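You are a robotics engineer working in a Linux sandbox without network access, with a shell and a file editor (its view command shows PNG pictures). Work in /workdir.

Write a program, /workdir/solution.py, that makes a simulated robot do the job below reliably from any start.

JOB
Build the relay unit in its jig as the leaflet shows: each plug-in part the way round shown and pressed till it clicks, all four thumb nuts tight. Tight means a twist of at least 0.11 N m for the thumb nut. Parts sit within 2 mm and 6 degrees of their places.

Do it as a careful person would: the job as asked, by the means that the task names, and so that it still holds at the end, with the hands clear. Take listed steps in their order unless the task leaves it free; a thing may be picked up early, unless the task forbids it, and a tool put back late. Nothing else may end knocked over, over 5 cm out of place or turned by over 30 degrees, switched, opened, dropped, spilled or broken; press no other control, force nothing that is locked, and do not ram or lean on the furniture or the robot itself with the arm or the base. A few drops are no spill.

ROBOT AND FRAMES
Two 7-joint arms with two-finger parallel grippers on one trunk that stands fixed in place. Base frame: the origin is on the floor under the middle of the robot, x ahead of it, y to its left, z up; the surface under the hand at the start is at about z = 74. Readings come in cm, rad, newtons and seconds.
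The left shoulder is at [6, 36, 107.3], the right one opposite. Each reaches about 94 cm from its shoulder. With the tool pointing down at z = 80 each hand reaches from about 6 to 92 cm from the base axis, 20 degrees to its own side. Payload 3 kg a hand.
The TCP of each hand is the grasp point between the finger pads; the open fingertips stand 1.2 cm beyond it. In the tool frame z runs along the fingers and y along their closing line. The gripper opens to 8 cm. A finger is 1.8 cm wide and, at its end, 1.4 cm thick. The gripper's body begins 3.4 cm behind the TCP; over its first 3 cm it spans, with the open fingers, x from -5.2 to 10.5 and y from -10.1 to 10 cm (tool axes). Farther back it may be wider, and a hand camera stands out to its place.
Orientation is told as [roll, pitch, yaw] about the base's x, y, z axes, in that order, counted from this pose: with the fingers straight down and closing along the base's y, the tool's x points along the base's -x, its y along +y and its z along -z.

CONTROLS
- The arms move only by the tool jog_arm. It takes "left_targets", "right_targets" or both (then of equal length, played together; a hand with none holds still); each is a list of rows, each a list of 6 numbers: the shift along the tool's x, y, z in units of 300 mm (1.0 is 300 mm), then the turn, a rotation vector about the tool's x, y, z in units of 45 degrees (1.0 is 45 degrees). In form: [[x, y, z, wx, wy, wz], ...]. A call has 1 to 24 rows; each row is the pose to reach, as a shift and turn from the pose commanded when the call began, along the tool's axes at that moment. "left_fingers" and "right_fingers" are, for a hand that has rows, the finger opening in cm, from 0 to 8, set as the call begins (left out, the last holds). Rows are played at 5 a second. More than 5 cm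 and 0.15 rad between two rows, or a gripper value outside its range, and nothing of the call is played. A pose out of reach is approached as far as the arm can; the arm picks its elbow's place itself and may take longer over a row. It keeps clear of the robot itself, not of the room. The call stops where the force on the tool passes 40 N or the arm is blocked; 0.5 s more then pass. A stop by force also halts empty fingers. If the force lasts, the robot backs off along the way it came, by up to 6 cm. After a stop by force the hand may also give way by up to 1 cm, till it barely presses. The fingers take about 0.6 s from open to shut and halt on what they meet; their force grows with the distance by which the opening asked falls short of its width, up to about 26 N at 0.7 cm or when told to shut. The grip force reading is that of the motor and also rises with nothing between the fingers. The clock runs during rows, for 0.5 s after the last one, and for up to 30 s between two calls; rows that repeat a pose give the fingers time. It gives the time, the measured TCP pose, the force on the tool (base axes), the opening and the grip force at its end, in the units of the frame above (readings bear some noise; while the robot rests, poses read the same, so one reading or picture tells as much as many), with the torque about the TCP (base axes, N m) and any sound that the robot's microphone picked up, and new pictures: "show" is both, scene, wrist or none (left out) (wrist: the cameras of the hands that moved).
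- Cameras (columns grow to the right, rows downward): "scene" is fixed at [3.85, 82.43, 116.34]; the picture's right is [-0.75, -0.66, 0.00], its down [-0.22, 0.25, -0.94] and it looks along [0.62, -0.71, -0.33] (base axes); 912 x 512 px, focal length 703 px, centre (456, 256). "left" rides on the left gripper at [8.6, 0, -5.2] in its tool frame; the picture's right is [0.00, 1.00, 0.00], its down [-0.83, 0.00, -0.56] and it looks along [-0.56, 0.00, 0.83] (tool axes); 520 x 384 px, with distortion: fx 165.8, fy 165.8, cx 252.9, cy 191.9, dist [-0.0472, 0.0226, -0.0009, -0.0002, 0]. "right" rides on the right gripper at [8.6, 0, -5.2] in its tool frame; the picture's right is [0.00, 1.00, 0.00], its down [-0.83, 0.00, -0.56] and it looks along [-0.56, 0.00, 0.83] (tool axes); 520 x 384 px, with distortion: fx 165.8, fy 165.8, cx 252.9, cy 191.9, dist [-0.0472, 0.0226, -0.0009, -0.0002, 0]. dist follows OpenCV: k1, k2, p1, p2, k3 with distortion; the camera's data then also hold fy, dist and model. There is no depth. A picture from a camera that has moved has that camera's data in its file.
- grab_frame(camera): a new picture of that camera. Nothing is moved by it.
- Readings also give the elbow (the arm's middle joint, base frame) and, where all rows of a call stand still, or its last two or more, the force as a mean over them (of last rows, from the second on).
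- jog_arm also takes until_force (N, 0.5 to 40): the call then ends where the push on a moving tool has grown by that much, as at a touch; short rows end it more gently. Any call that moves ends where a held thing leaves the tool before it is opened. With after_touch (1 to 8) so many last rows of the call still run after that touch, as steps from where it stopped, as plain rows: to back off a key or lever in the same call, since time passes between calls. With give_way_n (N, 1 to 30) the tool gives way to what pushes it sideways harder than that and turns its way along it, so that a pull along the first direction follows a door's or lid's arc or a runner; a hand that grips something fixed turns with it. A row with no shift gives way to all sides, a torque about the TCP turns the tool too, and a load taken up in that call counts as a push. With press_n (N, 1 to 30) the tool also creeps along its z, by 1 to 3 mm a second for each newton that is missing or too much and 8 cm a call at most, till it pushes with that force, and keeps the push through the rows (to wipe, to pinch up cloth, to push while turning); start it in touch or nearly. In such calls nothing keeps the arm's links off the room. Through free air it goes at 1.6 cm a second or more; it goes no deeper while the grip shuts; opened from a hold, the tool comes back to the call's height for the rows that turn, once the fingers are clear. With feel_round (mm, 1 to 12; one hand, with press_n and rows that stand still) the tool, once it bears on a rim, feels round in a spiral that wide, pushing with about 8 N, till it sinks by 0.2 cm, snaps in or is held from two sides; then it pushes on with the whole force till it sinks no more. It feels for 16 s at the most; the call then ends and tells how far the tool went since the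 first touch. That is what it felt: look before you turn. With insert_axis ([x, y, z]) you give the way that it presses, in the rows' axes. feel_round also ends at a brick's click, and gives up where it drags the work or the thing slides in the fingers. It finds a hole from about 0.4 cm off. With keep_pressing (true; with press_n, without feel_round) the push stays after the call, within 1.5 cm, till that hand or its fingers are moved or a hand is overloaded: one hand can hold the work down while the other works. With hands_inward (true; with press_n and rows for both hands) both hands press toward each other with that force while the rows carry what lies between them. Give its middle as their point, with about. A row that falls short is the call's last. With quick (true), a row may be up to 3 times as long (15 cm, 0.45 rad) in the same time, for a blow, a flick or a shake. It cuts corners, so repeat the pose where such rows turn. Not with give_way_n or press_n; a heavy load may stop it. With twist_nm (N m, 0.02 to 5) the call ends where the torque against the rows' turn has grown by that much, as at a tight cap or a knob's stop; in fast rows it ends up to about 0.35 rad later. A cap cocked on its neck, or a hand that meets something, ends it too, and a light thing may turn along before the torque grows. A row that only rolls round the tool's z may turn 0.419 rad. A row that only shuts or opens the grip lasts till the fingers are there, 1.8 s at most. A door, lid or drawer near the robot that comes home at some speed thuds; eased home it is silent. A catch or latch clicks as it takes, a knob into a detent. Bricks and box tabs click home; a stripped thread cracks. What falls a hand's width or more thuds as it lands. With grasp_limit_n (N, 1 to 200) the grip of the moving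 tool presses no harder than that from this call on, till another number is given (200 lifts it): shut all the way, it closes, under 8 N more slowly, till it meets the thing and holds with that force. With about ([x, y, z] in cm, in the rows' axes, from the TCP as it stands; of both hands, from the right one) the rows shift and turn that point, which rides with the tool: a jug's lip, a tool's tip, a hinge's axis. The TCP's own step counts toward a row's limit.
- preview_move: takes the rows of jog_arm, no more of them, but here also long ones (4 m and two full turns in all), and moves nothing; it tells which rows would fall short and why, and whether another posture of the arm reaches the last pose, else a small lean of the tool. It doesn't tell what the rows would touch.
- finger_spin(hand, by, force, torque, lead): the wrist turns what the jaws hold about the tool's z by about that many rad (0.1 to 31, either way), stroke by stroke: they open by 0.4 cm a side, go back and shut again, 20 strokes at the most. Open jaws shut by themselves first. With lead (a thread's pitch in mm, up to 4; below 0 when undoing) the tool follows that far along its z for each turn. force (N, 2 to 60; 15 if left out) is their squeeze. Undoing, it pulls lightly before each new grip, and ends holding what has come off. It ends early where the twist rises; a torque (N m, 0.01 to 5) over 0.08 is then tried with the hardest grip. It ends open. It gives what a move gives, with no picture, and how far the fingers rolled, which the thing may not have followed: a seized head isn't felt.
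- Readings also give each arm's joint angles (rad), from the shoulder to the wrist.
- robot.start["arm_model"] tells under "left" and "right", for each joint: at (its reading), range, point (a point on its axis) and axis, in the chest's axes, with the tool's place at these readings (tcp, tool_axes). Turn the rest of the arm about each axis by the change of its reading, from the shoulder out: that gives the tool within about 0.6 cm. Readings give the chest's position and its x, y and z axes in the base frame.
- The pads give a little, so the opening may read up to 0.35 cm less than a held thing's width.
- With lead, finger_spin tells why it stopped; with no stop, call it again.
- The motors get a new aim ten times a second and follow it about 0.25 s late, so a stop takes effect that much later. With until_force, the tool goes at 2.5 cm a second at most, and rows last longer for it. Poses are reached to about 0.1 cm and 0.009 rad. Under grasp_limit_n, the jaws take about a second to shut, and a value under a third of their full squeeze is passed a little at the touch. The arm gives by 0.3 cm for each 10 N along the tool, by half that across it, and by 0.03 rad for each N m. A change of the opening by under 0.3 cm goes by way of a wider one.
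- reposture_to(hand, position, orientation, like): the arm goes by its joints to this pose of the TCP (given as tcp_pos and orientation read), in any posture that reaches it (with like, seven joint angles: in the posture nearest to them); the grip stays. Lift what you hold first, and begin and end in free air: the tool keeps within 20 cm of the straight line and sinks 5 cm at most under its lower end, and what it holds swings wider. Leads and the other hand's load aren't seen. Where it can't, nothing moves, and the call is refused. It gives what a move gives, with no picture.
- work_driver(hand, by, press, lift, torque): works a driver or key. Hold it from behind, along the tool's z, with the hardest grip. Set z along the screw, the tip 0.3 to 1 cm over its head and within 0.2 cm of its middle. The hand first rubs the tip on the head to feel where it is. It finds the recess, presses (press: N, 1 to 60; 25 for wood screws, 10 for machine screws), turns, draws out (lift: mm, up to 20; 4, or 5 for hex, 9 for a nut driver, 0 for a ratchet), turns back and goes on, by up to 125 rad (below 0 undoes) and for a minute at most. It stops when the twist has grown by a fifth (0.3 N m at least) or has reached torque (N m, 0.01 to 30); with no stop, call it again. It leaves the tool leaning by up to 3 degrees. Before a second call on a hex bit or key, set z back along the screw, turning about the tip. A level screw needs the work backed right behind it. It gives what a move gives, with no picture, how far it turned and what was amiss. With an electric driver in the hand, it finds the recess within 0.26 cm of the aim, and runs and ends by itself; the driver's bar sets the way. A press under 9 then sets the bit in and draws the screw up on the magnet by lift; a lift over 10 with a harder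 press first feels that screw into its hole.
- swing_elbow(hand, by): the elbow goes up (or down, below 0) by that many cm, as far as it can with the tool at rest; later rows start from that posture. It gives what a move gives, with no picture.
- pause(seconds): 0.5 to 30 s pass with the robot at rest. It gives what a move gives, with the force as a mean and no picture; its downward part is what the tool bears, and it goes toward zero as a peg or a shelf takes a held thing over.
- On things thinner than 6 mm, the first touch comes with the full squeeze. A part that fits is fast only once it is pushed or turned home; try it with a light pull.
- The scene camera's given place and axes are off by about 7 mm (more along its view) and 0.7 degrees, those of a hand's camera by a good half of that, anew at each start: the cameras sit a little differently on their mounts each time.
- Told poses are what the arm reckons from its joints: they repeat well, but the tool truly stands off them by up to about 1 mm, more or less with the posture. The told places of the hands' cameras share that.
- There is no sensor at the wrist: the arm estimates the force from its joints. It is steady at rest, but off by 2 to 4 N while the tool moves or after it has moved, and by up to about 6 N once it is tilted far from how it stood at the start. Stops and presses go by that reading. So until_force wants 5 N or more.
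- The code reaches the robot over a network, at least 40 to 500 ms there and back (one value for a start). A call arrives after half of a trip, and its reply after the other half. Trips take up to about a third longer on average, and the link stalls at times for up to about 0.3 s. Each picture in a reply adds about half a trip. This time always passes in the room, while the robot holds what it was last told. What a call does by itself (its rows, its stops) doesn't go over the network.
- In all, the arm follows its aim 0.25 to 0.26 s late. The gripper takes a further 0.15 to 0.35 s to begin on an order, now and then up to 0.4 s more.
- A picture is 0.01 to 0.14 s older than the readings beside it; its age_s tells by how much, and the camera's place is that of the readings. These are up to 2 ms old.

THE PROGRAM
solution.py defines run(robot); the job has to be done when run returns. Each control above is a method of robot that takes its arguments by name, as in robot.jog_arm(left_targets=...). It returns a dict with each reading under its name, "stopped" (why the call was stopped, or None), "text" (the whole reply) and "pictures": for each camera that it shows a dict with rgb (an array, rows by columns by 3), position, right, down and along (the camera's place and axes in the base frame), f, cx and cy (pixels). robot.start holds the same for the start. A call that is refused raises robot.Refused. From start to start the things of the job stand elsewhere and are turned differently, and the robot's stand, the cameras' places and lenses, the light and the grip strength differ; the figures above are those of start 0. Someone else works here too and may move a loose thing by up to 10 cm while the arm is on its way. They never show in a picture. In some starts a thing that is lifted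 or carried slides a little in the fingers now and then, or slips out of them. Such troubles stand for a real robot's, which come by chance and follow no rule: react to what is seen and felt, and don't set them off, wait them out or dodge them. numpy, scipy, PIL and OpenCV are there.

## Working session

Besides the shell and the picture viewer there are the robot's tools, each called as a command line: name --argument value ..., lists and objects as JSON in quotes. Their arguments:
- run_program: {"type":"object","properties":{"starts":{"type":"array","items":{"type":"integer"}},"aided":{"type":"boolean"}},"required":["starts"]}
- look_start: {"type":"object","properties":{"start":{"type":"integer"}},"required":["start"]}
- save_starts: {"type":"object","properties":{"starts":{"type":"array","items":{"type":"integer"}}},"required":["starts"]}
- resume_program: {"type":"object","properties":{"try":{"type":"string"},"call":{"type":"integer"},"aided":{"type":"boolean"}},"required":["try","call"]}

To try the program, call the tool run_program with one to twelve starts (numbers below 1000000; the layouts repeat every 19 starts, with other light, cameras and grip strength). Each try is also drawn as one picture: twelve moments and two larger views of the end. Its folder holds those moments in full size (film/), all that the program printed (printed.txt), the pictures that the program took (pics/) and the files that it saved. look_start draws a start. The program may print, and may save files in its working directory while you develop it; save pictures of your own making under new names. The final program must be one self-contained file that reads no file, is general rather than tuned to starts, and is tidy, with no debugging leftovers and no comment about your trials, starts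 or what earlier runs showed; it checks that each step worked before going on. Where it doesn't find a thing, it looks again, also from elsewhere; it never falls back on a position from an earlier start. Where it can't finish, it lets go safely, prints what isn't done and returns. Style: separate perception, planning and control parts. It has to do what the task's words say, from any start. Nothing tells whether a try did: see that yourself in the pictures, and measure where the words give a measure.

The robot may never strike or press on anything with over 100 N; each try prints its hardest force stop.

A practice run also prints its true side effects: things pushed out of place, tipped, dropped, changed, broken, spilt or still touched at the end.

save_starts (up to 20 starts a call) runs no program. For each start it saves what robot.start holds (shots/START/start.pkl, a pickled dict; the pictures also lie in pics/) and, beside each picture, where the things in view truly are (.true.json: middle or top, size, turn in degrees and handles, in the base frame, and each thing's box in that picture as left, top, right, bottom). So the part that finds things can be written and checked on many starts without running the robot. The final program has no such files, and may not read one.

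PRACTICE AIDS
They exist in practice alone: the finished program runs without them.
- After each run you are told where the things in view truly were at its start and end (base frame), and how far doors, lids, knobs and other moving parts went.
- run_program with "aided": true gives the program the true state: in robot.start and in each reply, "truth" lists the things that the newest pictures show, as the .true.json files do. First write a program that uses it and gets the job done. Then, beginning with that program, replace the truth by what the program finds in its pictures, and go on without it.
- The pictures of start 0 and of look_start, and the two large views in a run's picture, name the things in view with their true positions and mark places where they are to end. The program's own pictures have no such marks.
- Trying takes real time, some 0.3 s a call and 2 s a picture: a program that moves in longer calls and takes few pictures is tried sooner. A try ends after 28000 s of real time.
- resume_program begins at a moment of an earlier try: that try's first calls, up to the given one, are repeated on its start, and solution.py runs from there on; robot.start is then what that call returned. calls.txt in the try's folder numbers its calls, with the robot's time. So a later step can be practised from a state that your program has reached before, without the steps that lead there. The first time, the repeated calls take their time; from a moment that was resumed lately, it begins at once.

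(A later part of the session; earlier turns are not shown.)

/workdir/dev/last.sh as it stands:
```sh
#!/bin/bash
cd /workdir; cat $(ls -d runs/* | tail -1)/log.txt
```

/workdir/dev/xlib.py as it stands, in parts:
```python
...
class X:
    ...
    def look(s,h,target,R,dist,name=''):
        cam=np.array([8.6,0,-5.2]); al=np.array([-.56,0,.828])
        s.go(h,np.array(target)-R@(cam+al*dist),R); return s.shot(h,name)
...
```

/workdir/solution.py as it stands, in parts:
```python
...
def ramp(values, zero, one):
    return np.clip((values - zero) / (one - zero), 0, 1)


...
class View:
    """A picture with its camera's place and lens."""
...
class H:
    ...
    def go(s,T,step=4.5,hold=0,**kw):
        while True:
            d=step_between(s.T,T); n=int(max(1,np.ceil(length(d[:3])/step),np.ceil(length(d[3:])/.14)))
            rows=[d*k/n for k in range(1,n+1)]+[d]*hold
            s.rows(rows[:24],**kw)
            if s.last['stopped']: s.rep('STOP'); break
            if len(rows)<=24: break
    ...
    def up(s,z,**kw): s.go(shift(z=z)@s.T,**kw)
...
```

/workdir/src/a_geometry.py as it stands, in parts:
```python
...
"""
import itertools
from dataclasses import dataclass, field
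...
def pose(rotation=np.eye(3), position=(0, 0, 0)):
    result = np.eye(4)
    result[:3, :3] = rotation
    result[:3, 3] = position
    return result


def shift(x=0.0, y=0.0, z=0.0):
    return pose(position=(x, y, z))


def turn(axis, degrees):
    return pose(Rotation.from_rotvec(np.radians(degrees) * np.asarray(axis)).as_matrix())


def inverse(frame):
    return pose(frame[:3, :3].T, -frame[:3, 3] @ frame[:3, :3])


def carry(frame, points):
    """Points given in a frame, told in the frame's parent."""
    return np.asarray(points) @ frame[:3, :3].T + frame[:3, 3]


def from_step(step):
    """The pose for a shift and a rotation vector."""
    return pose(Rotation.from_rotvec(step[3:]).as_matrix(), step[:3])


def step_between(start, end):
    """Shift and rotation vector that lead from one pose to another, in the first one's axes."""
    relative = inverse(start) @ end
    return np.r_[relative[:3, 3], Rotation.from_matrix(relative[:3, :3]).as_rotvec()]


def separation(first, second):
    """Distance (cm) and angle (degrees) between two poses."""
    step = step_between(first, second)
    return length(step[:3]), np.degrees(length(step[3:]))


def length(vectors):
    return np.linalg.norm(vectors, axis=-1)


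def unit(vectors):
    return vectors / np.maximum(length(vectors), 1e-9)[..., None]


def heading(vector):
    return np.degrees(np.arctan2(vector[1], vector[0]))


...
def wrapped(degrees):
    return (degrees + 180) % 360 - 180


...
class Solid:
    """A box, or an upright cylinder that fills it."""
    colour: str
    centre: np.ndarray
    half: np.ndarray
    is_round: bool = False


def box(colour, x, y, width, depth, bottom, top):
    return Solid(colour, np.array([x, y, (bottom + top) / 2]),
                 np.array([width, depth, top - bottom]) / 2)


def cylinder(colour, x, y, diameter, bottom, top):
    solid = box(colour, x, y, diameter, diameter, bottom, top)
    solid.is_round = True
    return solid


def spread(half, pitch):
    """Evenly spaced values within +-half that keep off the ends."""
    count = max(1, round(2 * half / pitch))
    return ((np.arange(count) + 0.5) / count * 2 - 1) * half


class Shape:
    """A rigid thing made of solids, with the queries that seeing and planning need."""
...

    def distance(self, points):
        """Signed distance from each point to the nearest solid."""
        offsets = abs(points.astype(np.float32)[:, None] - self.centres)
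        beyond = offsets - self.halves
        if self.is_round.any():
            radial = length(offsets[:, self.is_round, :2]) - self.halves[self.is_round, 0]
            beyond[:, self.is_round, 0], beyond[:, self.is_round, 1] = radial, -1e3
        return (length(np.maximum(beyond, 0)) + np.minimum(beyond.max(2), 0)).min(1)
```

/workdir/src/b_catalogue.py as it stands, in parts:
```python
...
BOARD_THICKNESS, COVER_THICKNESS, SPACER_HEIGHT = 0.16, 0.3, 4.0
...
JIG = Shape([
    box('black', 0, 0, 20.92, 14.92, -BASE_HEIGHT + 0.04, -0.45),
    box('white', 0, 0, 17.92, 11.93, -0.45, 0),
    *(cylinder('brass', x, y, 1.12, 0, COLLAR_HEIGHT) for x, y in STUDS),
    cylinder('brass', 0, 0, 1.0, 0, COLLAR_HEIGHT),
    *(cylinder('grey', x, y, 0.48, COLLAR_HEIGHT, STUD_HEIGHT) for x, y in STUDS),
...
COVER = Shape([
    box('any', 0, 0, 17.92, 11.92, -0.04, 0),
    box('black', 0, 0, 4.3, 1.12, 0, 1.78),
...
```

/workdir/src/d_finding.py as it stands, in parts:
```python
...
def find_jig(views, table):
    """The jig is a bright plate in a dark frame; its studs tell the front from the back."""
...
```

View /tmp/a.png

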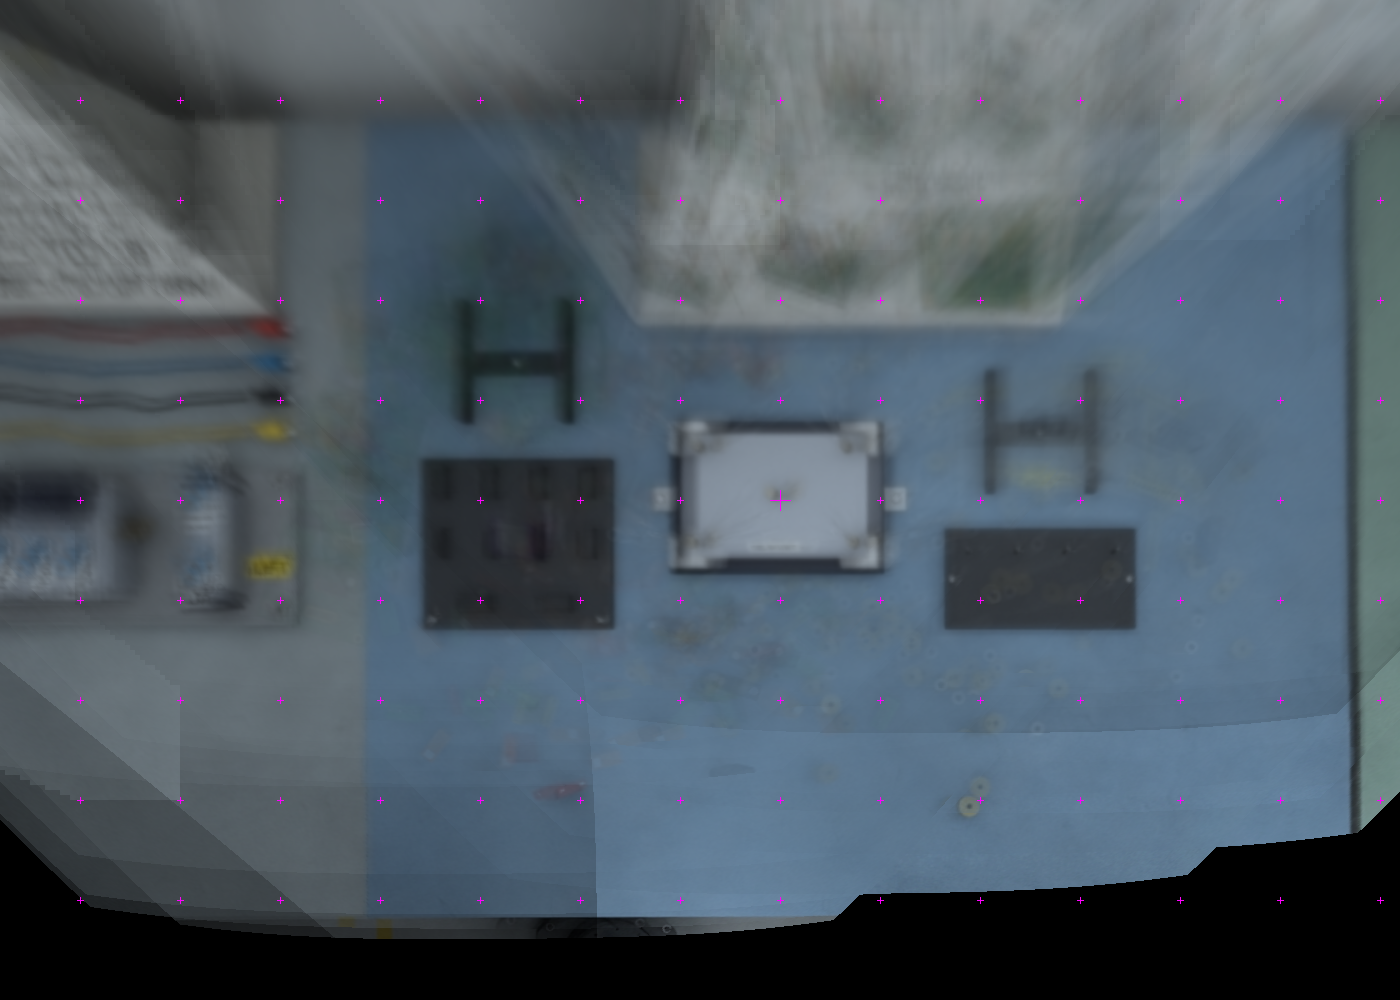

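```bash
cd /workdir
python3 - <<'EOF'
import re
p='/workdir/src/a_geometry.py'; s=open(p).read()
s=s[:s.index("    def distance(self, points):")].rstrip()+'''


class Bulk:
    """The solids of several placed shapes, for telling how near two such sets come."""

    def __init__(self, placed):
        solids = [(solid, place) for shape, place in placed for solid in shape.solids
                  if solid.half.min() > 0.03]
        self.axes = np.float32([place[:3, :3] for _, place in solids])
        self.centres = np.float32([carry(place, solid.centre) for solid, place in solids])
        self.halves = np.float32([solid.half for solid, _ in solids])
        self.is_round = np.array([solid.is_round for solid, _ in solids])
        self.points = np.float32(np.vstack([carry(place, solid.skeleton) for solid, place in solids]))
        self.low, self.high = self.points.min(0), self.points.max(0)

    def distances(self, points, which=slice(None)):
        """Signed distances from the points to the solids, one row for each solid."""
        offsets = abs((np.float32(points) - self.centres[which, None]) @ self.axes[which])
        beyond, is_round = offsets - self.halves[which, None], self.is_round[which]
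        beyond[is_round, :, 0] += length(offsets[is_round, :, :2]) - offsets[is_round, :, 0]
        beyond[is_round, :, 1] = -1e3
        x, y, z = np.moveaxis(beyond, 2, 0)
        outside = np.sqrt(np.maximum(x, 0) ** 2 + np.maximum(y, 0) ** 2 + np.maximum(z, 0) ** 2)
        return outside + np.minimum(np.maximum(np.maximum(x, y), z), 0)

    def gap(self, place, other, enough=3.0):
        """The gap to another bulk when this one is put at place; no more than enough."""
        back, result = inverse(place), enough
        theirs = carry(back, other.points)
        theirs = theirs[((theirs > self.low - enough) & (theirs < self.high + enough)).all(1)]
        if len(theirs):
            result = min(result, self.distances(theirs).min())
        reach = abs(back[:3, :3] @ other.axes) @ other.halves[:, :, None]
        near = (abs(carry(back, other.centres) - (self.low + self.high) / 2)
                < reach[:, :, 0] + (self.high - self.low) / 2 + max(result, 0)).all(1)
        if near.any() and result > 0:
            result = min(result, other.distances(carry(place, self.points), near).min())
        return float(result)
'''
s=s.replace('''    is_round: bool = False

''','''    is_round: bool = False

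    @functools.cached_property
    def skeleton(self):
        """Points along the solid's edges, corners included."""
        steps = [np.linspace(-half, half, int(min(4 * half, 60)) + 2) for half in self.half]
        if self.is_round:
            angles = spread(np.pi, min(0.8, 0.8 / self.half[0]))
            ring = self.half[0] * np.c_[np.cos(angles), np.sin(angles), 0 * angles]
            return self.centre + np.vstack([ring + z * Z for z in (*steps[2][:-1:3], self.half[2])])
        ends = [(-half, half) for half in self.half]
        return self.centre + [offset for axis in range(3) for offset in
                              itertools.product(*ends[:axis], steps[axis], *ends[axis + 1:])]

''',1).replace("import itertools","import functools\nimport itertools")
open(p,'w').write(s)
p='/workdir/src/b_catalogue.py'; s=open(p).read()
s=s.replace("box('any', 0, 0, 17.92, 11.92, -0.04, 0)","box('any', 0, 0, 17.96, 11.96, -COVER_THICKNESS + 0.03, 0)")
s+='''
# What is fixed to the bench around the jig, told from the point of the bench top under the jig.
BENCH_FRONT, BENCH_BACK, BENCH_LEFT, BENCH_RIGHT = -41.0, 38.0, -56.0, 62.0
TRAY_HEIGHT = 0.5
BENCH_TOP = Shape([box('any', 0, -1.5, 240, 80, -3, 0)], pitch=50)
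WALL = Shape([box('any', 0, 43.5, 240, 10, 0, 120)], pitch=50)
TRAYS = Shape([
    box('black', -26.1, -4.5, 19, 17, 0, TRAY_HEIGHT), box('black', 26, -8, 19, 10, 0, TRAY_HEIGHT),
    *(cylinder('grey', x, -5.5, 0.35, TRAY_HEIGHT, 1.8) for x in (18.8, 23.6, 28.4, 33.2)),
    *(box('black', x, y, 1, 12, 0, 1) for x, y in ((-31, 13.5), (-21, 13.5), (21, 6.5), (31, 6.5))),
    box('black', -26, 13.5, 9, 2, 0, 0.2), box('black', 26, 6.5, 9, 2, 0, 0.2),
    *(box('grey', 11.6 * side, 0, 2.2, 2.2, 0, 0.7) for side in SIDES)], pitch=0.8)
NEIGHBOUR = Shape([box('any', -68.3, -4.5, 40, 16.5, 0, 1.2), box('any', -73, -4, 38, 16, 0, 5.5),
                   box('any', -68.6, 12, 40, 13, 0, 1.5)], pitch=50)
LEAFLET = Shape([box('white', 0, 0.3, 42.4, 0.6, 0, 30.3)], pitch=1)
LEAFLET_STAND = Shape([box('any', 0, 7.5, 42.4, 15, 0, 0.3), box('any', 0, 11.5, 22, 8, 0, 13)], pitch=50)
FURNITURE = [(BENCH_TOP, shift()), (WALL, shift()), (TRAYS, shift()), (NEIGHBOUR, shift()),
             *(placed for foot in (shift(7, 17.5), shift(-71.4, 22.0))
               for placed in ((LEAFLET, foot @ turn(X, -28)), (LEAFLET_STAND, foot)))]

# The hand, in the tool frame.
DOWN = pose(np.diag([-1.0, 1.0, -1.0]))
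HAND_CAMERA = turn(Y, -34.2) @ turn(Z, 90)
HAND_CAMERA[:3, 3] = 8.63, 0, -5.2
HAND_BODY = [
    (Shape([box('any', 0, 0, 4.0, 20.4, -6.0, -3.45), box('any', 0, 0, 5.4, 20.8, -12.8, -6.0),
            box('any', -3.9, 0, 2.7, 3.4, -8.5, -4.7), box('any', 0, 0, 7.6, 19, -15.5, -11.2),
            cylinder('any', 0, 0, 9.2, -27, -11.0)], pitch=50), shift()),
    (Shape([box('any', 0, 0, 2.7, 2.7, -2.9, -0.3)], pitch=50), HAND_CAMERA),
    (Shape([box('any', 3, 0, 7, 1.2, -0.6, 0.6)], pitch=50), shift(3, 0, -9.7) @ turn(Y, -24))]


@functools.lru_cache
def fingers(opening, margin=0.0):
    tiers = ((1.8, 1.36, -1.1, 1.2 + margin), (2.0, 2.0, -2.0, -1.1), (2.1, 2.65, -3.6, -2.0))
    return Shape([box('any', 0, side * (opening + thick + margin) / 2, wide + 2 * margin,
                      thick + margin, low, high)
                  for side in SIDES for wide, thick, low, high in tiers], pitch=50)
'''
open(p,'w').write(s)
EOF
cat > src/f_planning.py <<'EOF'


# =============================================================================================
# Planning
# =============================================================================================

UPPER_ARM, FOREARM, FOREARM_BEND = 32.66, 39.28, np.radians(12.1)
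WRIST_OFFSET, TOOL_LENGTH = 8.8, 20.7
HAND_BULK = Bulk(HAND_BODY)


@functools.lru_cache
def finger_bulk(opening):
    return Bulk([(fingers(opening), shift())])


@dataclass
class Posture:
    """An arm with its elbow up. The roll is the last joint's angle from its middle, in degrees."""
    elbow: np.ndarray
    wrist: np.ndarray
    stretch: float
    wrist_bend: float
    roll: float

    @property
    def is_feasible(self):
        return 27 < self.stretch < 70.6 and 17 < self.wrist_bend < 165 and abs(self.roll) < 152

    @property
    def strain(self):
        return float(ramp(self.stretch, 64, 70.6) + ramp(self.wrist_bend, 35, 17)
                     + ramp(abs(self.roll), 100, 160))


class Reach:
    """What one arm can reach."""

    def __init__(self, side, readings):
        model = readings['arm_model'][side]
        self.side, self.sign = side, 1 if side == 'left' else -1
        self.shoulder = np.array(readings['chest position']) + model['point'][0]
        self.middle_yaw = self.sign * np.degrees(np.mean(model['range'][6]))

    def posture(self, tool):
        axis = tool[:3, 2]
        flange = tool[:3, 3] - TOOL_LENGTH * axis
        forearm = unit(unit((flange - self.shoulder) * [1, 1, 0]) - Z)
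        for _ in range(8):
            back = -unit(forearm - (forearm @ axis) * axis)
            span = flange + WRIST_OFFSET * back - self.shoulder
            stretch, outwards = length(span), unit(span * [1, 1, 0])
            cosine = (FOREARM ** 2 + stretch ** 2 - UPPER_ARM ** 2) / (2 * FOREARM * stretch)
            slope = np.arcsin(span[2] / stretch) - np.arccos(np.clip(cosine, -1, 1))
            forearm = outwards * np.cos(slope - FOREARM_BEND) + Z * np.sin(slope - FOREARM_BEND)
        wrist = self.shoulder + span
        yaw = np.degrees(np.arctan2(back @ tool[:3, 1], back @ tool[:3, 0]))
        return Posture(wrist - FOREARM * (outwards * np.cos(slope) + Z * np.sin(slope)), wrist, stretch,
                       np.degrees(np.arctan2(-forearm @ back, forearm @ axis)),
                       wrapped(yaw - self.middle_yaw))

    def coordinates(self, tool):
        """Position, tilt and yaw of the tool, the yaw counted the way that the wrist can go."""
        swing = np.cross(-Z, tool[:3, 2])
        tilt = unit(swing) * np.arctan2(length(swing), -tool[2, 2])
        yaw = heading(Rotation.from_rotvec(-tilt).apply(-tool[:3, 0]))
        posture = self.posture(tool)
        expected = heading(posture.wrist - self.shoulder) + self.middle_yaw + posture.roll
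        return np.r_[tool[:3, 3], tilt[:2], np.radians(expected + wrapped(yaw - expected))]


def from_coordinates(values):
    return from_step(np.r_[values[:5], 0]) @ turn(Z, np.degrees(values[5])) @ DOWN


def along_path(corners, stride, angle):
    """Coordinates at even steps along straight legs; the first corner is left out."""
    steps = []
    for start, end in zip(corners, corners[1:]):
        count = int(np.ceil(max(length((end - start)[:3]) / stride, length((end - start)[3:]) / angle)))
        steps += [start + (end - start) * (k + 1) / count for k in range(count)]
    return steps


class Clearance:
    """Tells how much room an arm has among given obstacles."""

    def __init__(self, reach, obstacles):
        self.reach, self.bulk = reach, Bulk(obstacles)

    def of_fingers(self, tool, opening, enough=2.0):
        return finger_bulk(round(opening, 1)).gap(tool, self.bulk, enough)

    def of_arm(self, tool, enough=3.0):
        """The least gap of the hand's body and the forearm; negative where out of reach."""
        posture = self.reach.posture(tool)
        if not posture.is_feasible:
            return -1.0
        links = np.linspace(posture.wrist, posture.elbow, 8)
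        return HAND_BULK.gap(tool, self.bulk, min(enough, self.bulk.distances(links).min() - 8))

    def of_all(self, tool, opening, load=None, enough=2.0):
        gap = min(self.of_arm(tool, enough), self.of_fingers(tool, opening, enough))
        return gap if load is None else min(gap, load.gap(tool, self.bulk, enough))

    def route(self, start, goal, opening, load=None):
        """Corners of a low, free way between two tool poses, or None."""
        first, last = self.reach.coordinates(start), self.reach.coordinates(goal)
        tight = [self.of_all(tool, opening, load) - 0.15 for tool in (start, goal)]

        @functools.lru_cache(None)
        def is_free(one, other):
            for values in along_path([np.array(one), np.array(other)], 1.5, 0.15):
                needed = min(1.3, *(gap + 0.25 * length((values - end)[:2]) + 2 * length((values - end)[3:])
                                    for gap, end in zip(tight, (first, last))))
                if self.of_all(from_coordinates(values), opening, load) < needed:
                    return False
            return True

        def drawn_in(values, distance, height):
            towards = unit((self.reach.shoulder - values[:3]) * [1, 1, 0])
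            far = ramp(length((self.reach.shoulder - values[:3])[:2]), 40, 62)
            return np.r_[values[:2] + distance * far * towards[:2], height, values[3:]]

        for rise, distance, upright in sorted(
                itertools.product((0, 2, 4, 7, 11, 17), (0, 6, 14, 24), (False, True)),
                key=lambda way: way[0] + 0.6 * way[1] + 5 * way[2]):
            height = max(first[2], last[2]) + rise
            ends = [[drawn_in(end, 0, min(height, end[2] + 4) if distance else height),
                     drawn_in(end, distance, height)] for end in (first, last)]
            middle = (ends[0][1] + ends[1][1]) / 2 * [1, 1, 1, not upright, not upright, 1]
            corners = [first, *ends[0], middle, *ends[1][::-1], last]
            if all(is_free(tuple(one), tuple(other)) for one, other in zip(corners, corners[1:])):
                return corners
        return None

    def viewpoints(self, target, distance, yaw, pitch, opening=8.0):
        """Free tool poses that aim the hand's camera at a point, nearest to the wish first."""
        choices = itertools.product(range(-180, 180, 20), (0, -15, 15, -30, 30, -45), (0, 3, 7, 12))
        for swing, tip, farther in sorted(choices, key=lambda c: abs(c[0]) / 12 + abs(c[1]) / 8 + c[2]):
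            tool = turn(Z, yaw + swing) @ turn(Y, pitch + tip) @ DOWN
            tool[:3, 3] = target - carry(tool @ HAND_CAMERA, (distance + farther) * Z)
            if abs(pitch + tip) <= 35 and self.of_all(tool, opening) >= 1.5:
                yield tool
EOF
cat > src/h_control.py <<'EOF'


# =============================================================================================
# Control
# =============================================================================================

ROW_UNITS = np.array([30, 30, 30, np.pi / 4, np.pi / 4, np.pi / 4])
MOST_ROWS = 24


class Setback(Exception):
    """A step did not go as planned; it may be tried again after a fresh look."""


class Link:
    """The calls to the robot, its newest readings, and the sounds that it has heard."""

    def __init__(self, robot):
        self.robot, self.readings, self.sounds = robot, dict(robot.start), []

    def call(self, control, **arguments):
        try:
            reply = getattr(self.robot, control)(**arguments)
        except self.robot.Refused as refusal:
            raise Setback(f'{control} was refused: {refusal}') from refusal
        self.readings.update(reply)
        self.sounds += [line for line in reply['text'].splitlines() if line.startswith('heard')]
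        return reply


class Arm:
    """Moves one hand to poses in the base frame."""

    def __init__(self, link, side):
        self.link, self.side = link, side
        self.reach = Reach(side, link.readings)
        self.aim = self.tool

    def reading(self, name):
        return np.array(self.link.readings[f'{self.side}_{name}'])

    @property
    def tool(self):
        rotation = Rotation.from_euler('xyz', self.reading('orientation')).as_matrix()
        return pose(rotation, self.reading('tcp_pos')) @ DOWN

    @property
    def opening(self):
        return float(self.reading('gripper_width'))

    def play(self, poses, opening=None, **options):
        """One call through the poses; keeps track of the pose that the robot is commanded to."""
        rows = [(step_between(self.aim, each) / ROW_UNITS).tolist() for each in poses]
        if opening is not None:
            options[f'{self.side}_fingers'] = float(np.clip(opening, 0, 8))
        reply = self.link.call('jog_arm', **{f'{self.side}_targets': rows}, **options)
        miss = step_between(poses[-1], self.tool)
        if reply['stopped'] or 'press_n' in options or length(miss[:3]) > 0.5 or length(miss[3:]) > 0.03:
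            self.aim = self.tool
        else:
            drift = min(1.0, 0.25 + separation(self.aim, poses[-1])[0] / 25)
            self.aim = poses[-1] @ from_step(miss * np.repeat([drift, 0.3], 3))
        return reply

    def follow(self, poses, opening=None, settle=1):
        """Moves through the poses, and raises if the hand doesn't get there."""
        poses = [*poses, *[poses[-1]] * settle]
        for first in range(0, len(poses), MOST_ROWS):
            batch = poses[first:first + MOST_ROWS]
            reply = self.play(batch, opening)
            distance, angle = separation(self.tool, batch[-1])
            if reply['stopped'] or distance > 0.9 or angle > 3:
                raise Setback(f'the {self.side} hand fell short: {reply["stopped"] or "out of reach"}')

    def line(self, goal, stride):
        step = step_between(self.aim, goal)
        count = int(np.ceil(max(length(step[:3]) / stride, length(step[3:]) / 0.1, 1)))
        return [self.aim @ from_step(step * (k + 1) / count) for k in range(count)]

    def move(self, goal, stride=1.5, opening=None, settle=1):
        self.follow(self.line(goal, stride), opening, settle)

    def travel(self, corners, stride, opening=None, settle=1):
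        """Follows a route, setting off and arriving gently."""
        steps = [corners[0], *along_path(corners, stride, 0.13)]
        if len(steps) > 2:
            steps = [steps[0], 0.6 * steps[0] + 0.4 * steps[1], *steps[1:-1],
                     0.4 * steps[-2] + 0.6 * steps[-1], steps[-1]]
        self.follow([from_coordinates(values) for values in steps[1:] or steps], opening, settle)

    def set_fingers(self, opening, **options):
        self.play([self.aim], opening, **options)
EOF
cat > dev/x3.py <<'EOF'

import pickle, time
LOG=open('log.txt','w')
def log(*a): print(*a,file=LOG,flush=True)
np.set_printoptions(precision=3,suppress=True,linewidth=170)
def run(robot):
    t0=time.time(); link=Link(robot); arms={s:Arm(link,s) for s in ('left','right')}; shots=[]
    def shot(arm,name):
        r=link.call('grab_frame',camera=arm.side); d=dict(r['pictures'][arm.side]); d.update(name=name,cam=arm.side,T=arm.tool,w=arm.opening,truth=r.get('truth'),q=arm.reading('joint angles')); shots.append(d)
        return View(d,arm.side,blockers=[(HAND_BODY[0][0],arm.tool),(fingers(8.,.4),arm.tool)])
    def plain(arm,T): arm.travel([arm.reach.coordinates(arm.aim),arm.reach.coordinates(T)],4.5,settle=3)
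    park=lambda a:shift(38,a.reach.sign*58,102)@turn(Z,0)@DOWN
    plain(arms['right'],park(arms['right']))
    L=arms['left']; plain(L,shift(56,10,106)@turn(Y,15)@DOWN); f=find_jig([shot(L,'over')],74); log(f.pose[:3,3],f.support)
    bench=shift(*f.pose[:2,3],74)@turn(Z,heading(f.pose[:,0]))
    obst=[(s,bench@p) for s,p in FURNITURE]+[(JIG,bench@shift(z=1.2)),(BENCH_TOP,bench@shift(z=5))]
    for side,m in (('left',-1),('right',1)):
        arm=arms[side]; C=Clearance(arm.reach,obst)
        for name,x,y,d,yaw,pitch in (('jig',0,0,22,0,-5),('jig',0,4,22,130,20),('jig',0,3,22,-50,25),('s',8,-22,26,40,30),('s',32,-18,26,100,20),('s',30,20,26,0,15),('s',42,2,26,20,25)):
            for T in C.viewpoints(carry(bench,[m*x,y,1]),d,m*yaw,pitch):
                t1=time.time(); r=C.route(arm.aim,T,8)
                if r: break
            t2=time.time(); arm.travel(r,4.5,settle=3); shot(arm,name); p=arm.reach.posture(arm.tool); log(side,arm.reach.coordinates(T),arm.reading('joint angles'),'%.2f %.0f'%(np.radians(p.wrist_bend),p.roll),p.elbow-arm.reading('elbow'),'%.2f'%(t2-t1))
        arm.travel(C.route(arm.aim,park(arm),8),4.5)
    pickle.dump(dict(shots=shots,bench=bench),open('shots.pkl','wb')); log(time.time()-t0,time.ctime())
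EOF
cat src/*.py dev/x3.py > solution.py; python3 -c "
exec(open('solution.py').read().replace(\"open('log.txt'\",\"open('/tmp/log.txt'\")); print(HAND_CAMERA)"
```

```text
[[ 0.    -0.827 -0.562  8.63 ]
 [ 1.     0.     0.     0.   ]
 [ 0.    -0.562  0.827 -5.2  ]
 [ 0.     0.     0.     1.   ]]
```

run_program --starts '[0,2,14]' --aided true

```text
start 0: the program ran to its end; ended at 92 s after 36 calls; force stops 0; side effects: none; picture: runs/010_start0/film.png
truly, at the start (base frame, cm): main board middle [71.7, 46.1, 75.9], turned -9.0 degrees; long spacer middle [58.1, -6.8, 76.0], turned -133.0 degrees; long spacer middle [59.1, -1.9, 76.0], turned 0.0 degrees; long spacer middle [53.2, -7.8, 76.0], turned 153.0 degrees; long spacer middle [81.6, 4.4, 76.0], turned -126.0 degrees; guard cover middle [74.4, -41.0, 75.0], turned -154.0 degrees; plug-in relay middle [62.0, 21.9, 76.0], turned 102.0 degrees; plug-in relay middle [54.3, 4.6, 75.5], turned -113.0 degrees; plug-in relay middle [76.8, 32.2, 74.6], turned -31.0 degrees; plug-in relay middle [84.2, -7.7, 75.5], turned -31.0 degrees; red fuse middle [41.2, 24.9, 75.3], turned 19.0 degrees; yellow fuse middle [76.8, 17.0, 75.3], turned 147.0 degrees; logic card middle [65.8, 27.6, 76.2], turned -90.0 degrees; power converter middle [56.6, 16.7, 75.3], turned 7.0 degrees; terminal plug middle [50.5, 29.4, 75.2], turned -126.0 degrees; terminal plug middle [58.6, 9.3, 75.2], turned -12.0 degrees
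truly, at the end (base frame, cm): main board middle [71.7, 46.1, 75.9], turned -9.0 degrees; long spacer middle [58.1, -6.8, 76.0], turned -133.0 degrees; long spacer middle [59.1, -1.9, 76.0], turned 0.0 degrees; long spacer middle [53.2, -7.8, 76.0], turned 153.0 degrees; long spacer middle [81.6, 4.4, 76.0], turned -126.0 degrees; guard cover middle [74.4, -41.0, 75.0], turned -154.0 degrees; plug-in relay middle [62.0, 21.9, 76.0], turned 102.0 degrees; plug-in relay middle [54.3, 4.6, 75.5], turned -113.0 degrees; plug-in relay middle [76.8, 32.2, 74.6], turned -31.0 degrees; plug-in relay middle [84.2, -7.7, 75.5], turned -31.0 degrees; red fuse middle [41.2, 24.9, 75.3], turned 19.0 degrees; yellow fuse middle [76.8, 17.0, 75.3], turned 147.0 degrees; logic card middle [65.8, 27.6, 76.2], turned -90.0 degrees; power converter middle [56.6, 16.7, 75.3], turned 7.0 degrees; terminal plug middle [50.5, 29.4, 75.2], turned -126.0 degrees; terminal plug middle [58.6, 9.3, 75.2], turned -12.0 degrees

start 2: the program ran to its end; ended at 86 s after 35 calls; force stops 0; side effects: none; picture: runs/010_start2/film.png
truly, at the start (base frame, cm): main board middle [69.5, 29.0, 75.5], turned -22.0 degrees; long spacer middle [56.2, -25.1, 76.0], turned 25.0 degrees; long spacer middle [37.2, -36.2, 76.0], turned 109.0 degrees; long spacer middle [77.1, -45.8, 76.0], turned -37.0 degrees; long spacer middle [41.9, -48.6, 76.0], turned 166.0 degrees; guard cover middle [66.4, -35.3, 76.0], turned -90.0 degrees; plug-in relay middle [36.7, 7.7, 75.5], turned -175.0 degrees; plug-in relay middle [42.6, 0.5, 75.5], turned -179.0 degrees; plug-in relay middle [71.1, -8.8, 75.5], turned 76.0 degrees; plug-in relay middle [81.3, 15.1, 75.5], turned 33.0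 degrees; red fuse middle [35.4, 13.1, 75.3], turned -86.0 degrees; yellow fuse middle [51.6, -12.8, 75.3], turned 7.0 degrees; logic card middle [55.8, 12.6, 76.2], turned -90.0 degrees; power converter middle [42.0, -6.0, 75.3], turned 162.0 degrees; terminal plug middle [51.1, -2.6, 75.3], turned -152.0 degrees; terminal plug middle [37.2, 29.1, 75.2], turned -159.0 degrees
truly, at the end (base frame, cm): main board middle [69.5, 29.0, 75.5], turned -22.0 degrees; long spacer middle [56.2, -25.1, 76.0], turned 25.0 degrees; long spacer middle [37.2, -36.2, 76.0], turned 109.0 degrees; long spacer middle [77.1, -45.8, 76.0], turned -37.0 degrees; long spacer middle [41.9, -48.6, 76.0], turned 166.0 degrees; guard cover middle [66.4, -35.3, 76.0], turned -90.0 degrees; plug-in relay middle [36.7, 7.7, 75.5], turned -175.0 degrees; plug-in relay middle [42.6, 0.5, 75.5], turned -179.0 degrees; plug-in relay middle [71.1, -8.8, 75.5], turned 76.0 degrees; plug-in relay middle [81.3, 15.1, 75.5], turned 33.0 degrees; red fuse middle [35.4, 13.1, 75.3], turned -86.0 degrees; yellow fuse middle [51.6, -12.8, 75.3], turned 7.0 degrees; logic card middle [55.8, 12.6, 76.2], turned -90.0 degrees; power converter middle [42.0, -6.0, 75.3], turned 162.0 degrees; terminal plug middle [51.1, -2.6, 75.3], turned -152.0 degrees; terminal plug middle [37.2, 29.1, 75.2], turned -159.0 degrees

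start 14: the program ran to its end; ended at 92 s after 35 calls; force stops 0; side effects: none; picture: runs/010_start14/film.png
truly, at the start (base frame, cm): main board middle [77.1, 30.4, 76.5], turned -105.0 degrees; long spacer middle [73.4, -9.6, 76.0], turned 53.0 degrees; long spacer middle [49.3, -2.7, 76.0], turned 164.0 degrees; long spacer middle [42.8, -35.6, 76.0], turned -175.0 degrees; long spacer middle [42.1, -9.6, 76.0], turned -41.0 degrees; guard cover middle [67.1, -27.7, 76.0], turned 96.0 degrees; plug-in relay middle [65.6, 20.0, 75.7], turned 108.0 degrees; plug-in relay middle [53.4, 39.9, 75.5], turned 77.0 degrees; plug-in relay middle [61.9, 42.1, 75.5], turned 33.0 degrees; plug-in relay middle [45.8, 7.0, 75.5], turned 138.0 degrees; red fuse middle [41.0, 8.8, 75.3], turned 125.0 degrees; yellow fuse middle [74.3, 4.9, 75.3], turned -170.0 degrees; logic card middle [55.8, 22.6, 76.2], turned -90.0 degrees; power converter middle [37.6, -4.2, 75.3], turned 160.0 degrees; terminal plug middle [58.1, 32.3, 75.7], turned 95.0 degrees; terminal plug middle [34.5, 9.7, 75.2], turned -4.0 degrees
truly, at the end (base frame, cm): main board middle [77.1, 30.4, 76.5], turned -105.0 degrees; long spacer middle [73.4, -9.6, 76.0], turned 53.0 degrees; long spacer middle [49.3, -2.7, 76.0], turned 164.0 degrees; long spacer middle [42.8, -35.6, 76.0], turned -175.0 degrees; long spacer middle [42.1, -9.6, 76.0], turned -41.0 degrees; guard cover middle [67.1, -27.7, 76.0], turned 96.0 degrees; plug-in relay middle [65.6, 20.0, 75.7], turned 108.0 degrees; plug-in relay middle [53.4, 39.9, 75.5], turned 77.0 degrees; plug-in relay middle [61.9, 42.1, 75.5], turned 33.0 degrees; plug-in relay middle [45.8, 7.0, 75.5], turned 138.0 degrees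; red fuse middle [41.0, 8.8, 75.3], turned 125.0 degrees; yellow fuse middle [74.3, 4.9, 75.3], turned -170.0 degrees; logic card middle [55.8, 22.6, 76.2], turned -90.0 degrees; power converter middle [37.6, -4.2, 75.3], turned 160.0 degrees; terminal plug middle [58.1, 32.3, 75.7], turned 95.0 degrees; terminal plug middle [34.5, 9.7, 75.2], turned -4.0 degrees
```

```bash
cd /workdir; dev/last.sh; tail -qn1 runs/01[012]*/log.txt
```

```text
[ 60.778 -10.812  74.747] 0.8743377001173429
left [ 55.923 -10.812  87.621   0.     -0.087   0.   ] [ 0.604  0.623  0.182  1.716 -0.239  0.761  0.913] 0.75 92 [-1.793 -1.856  0.165] 0.04
left [ 64.177 -11.519  88.49    0.267  -0.224  -2.269] [ 0.517  0.913  0.37   1.216 -0.698  1.171 -1.194] 1.09 -30 [-2.844 -2.973  0.65 ] 0.04
left [65.132 -9.192 88.357 -0.334  0.28   0.873] [0.398 0.892 0.241 1.243 0.272 1.101 1.293] 1.14 114 [-1.441 -2.401  0.224] 0.05
left [41.035 -4.771 92.112  0.337  0.401 -0.698] [ 0.443  0.494  0.445  1.794 -0.108  1.415  0.248] 1.41 51 [-3.629 -3.349  0.484] 0.10
left [42.714 21.193 92.368  0.344 -0.061 -1.745] [ 0.147 -0.143  0.344  2.644 -0.408  0.784 -0.951] 0.80 -7 [ 0.708  1.344 -0.023] 0.03
left [74.726 19.233 91.304  0.    -0.     0.   ] [ 0.127  0.663  0.14   1.522 -0.108  0.967  0.3  ] 0.97 59 [-0.392 -1.74   0.025] 0.06
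left [64.062 30.69  92.306  0.149  0.41  -0.349] [-0.031  0.525  0.18   1.679 -0.176  1.375 -0.133] 1.37 34 [-0.264 -1.96   0.05 ] 0.03
right [ 55.923 -10.812  87.621   0.     -0.087   0.   ] [ 0.232  0.316  0.232  2.243 -0.215  0.522  0.63 ] 0.51 -76 [-1.103  1.991  0.125] 0.05
right [ 64.177 -10.088  88.49   -0.267  -0.224   2.269] [ 0.122  0.522  0.386  1.901 -0.756  0.817 -1.267] 0.73 35 [-2.261  4.228  0.525] 0.03
right [ 65.132 -12.419  88.357   0.334   0.28   -0.873] [0.122 0.6   0.187 1.714 0.342 1.044 0.953] 1.08 -96 [-0.668  2.308  0.054] 0.05
right [ 41.071 -16.953  92.112  -0.337   0.401   0.698] [ 0.194  0.096  0.342  2.337 -0.115  1.234 -0.084] 1.23 -39 [-0.491  0.792  0.007] 0.03
right [ 42.858 -42.899  92.368  -0.344  -0.061   1.745] [-0.091 -0.269 -0.03   2.819 -0.653  0.586 -1.318] 0.59 31 [-0.049  0.244 -0.083] 0.03
right [ 79.379 -40.234  92.297   0.09    0.246  -0.349] [-0.052  0.991 -0.049  0.874  0.105  1.531  0.248] 1.53 -60 [-0.043 -0.347 -0.025] 0.05
right [ 64.251 -52.306  92.306  -0.149   0.41    0.349] [-0.141  0.55  -0.075  1.642 -0.197  1.326 -0.475] 1.33 -19 [-0.143 -0.881  0.004] 0.02
60.492876052856445 Wed Dec 23 11:36:06 2026
58.93740630149841 Wed Dec 23 11:36:04 2026
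62.1444046497345 Wed Dec 23 11:36:07 2026
60.492876052856445 Wed Dec 23 11:36:06 2026
```

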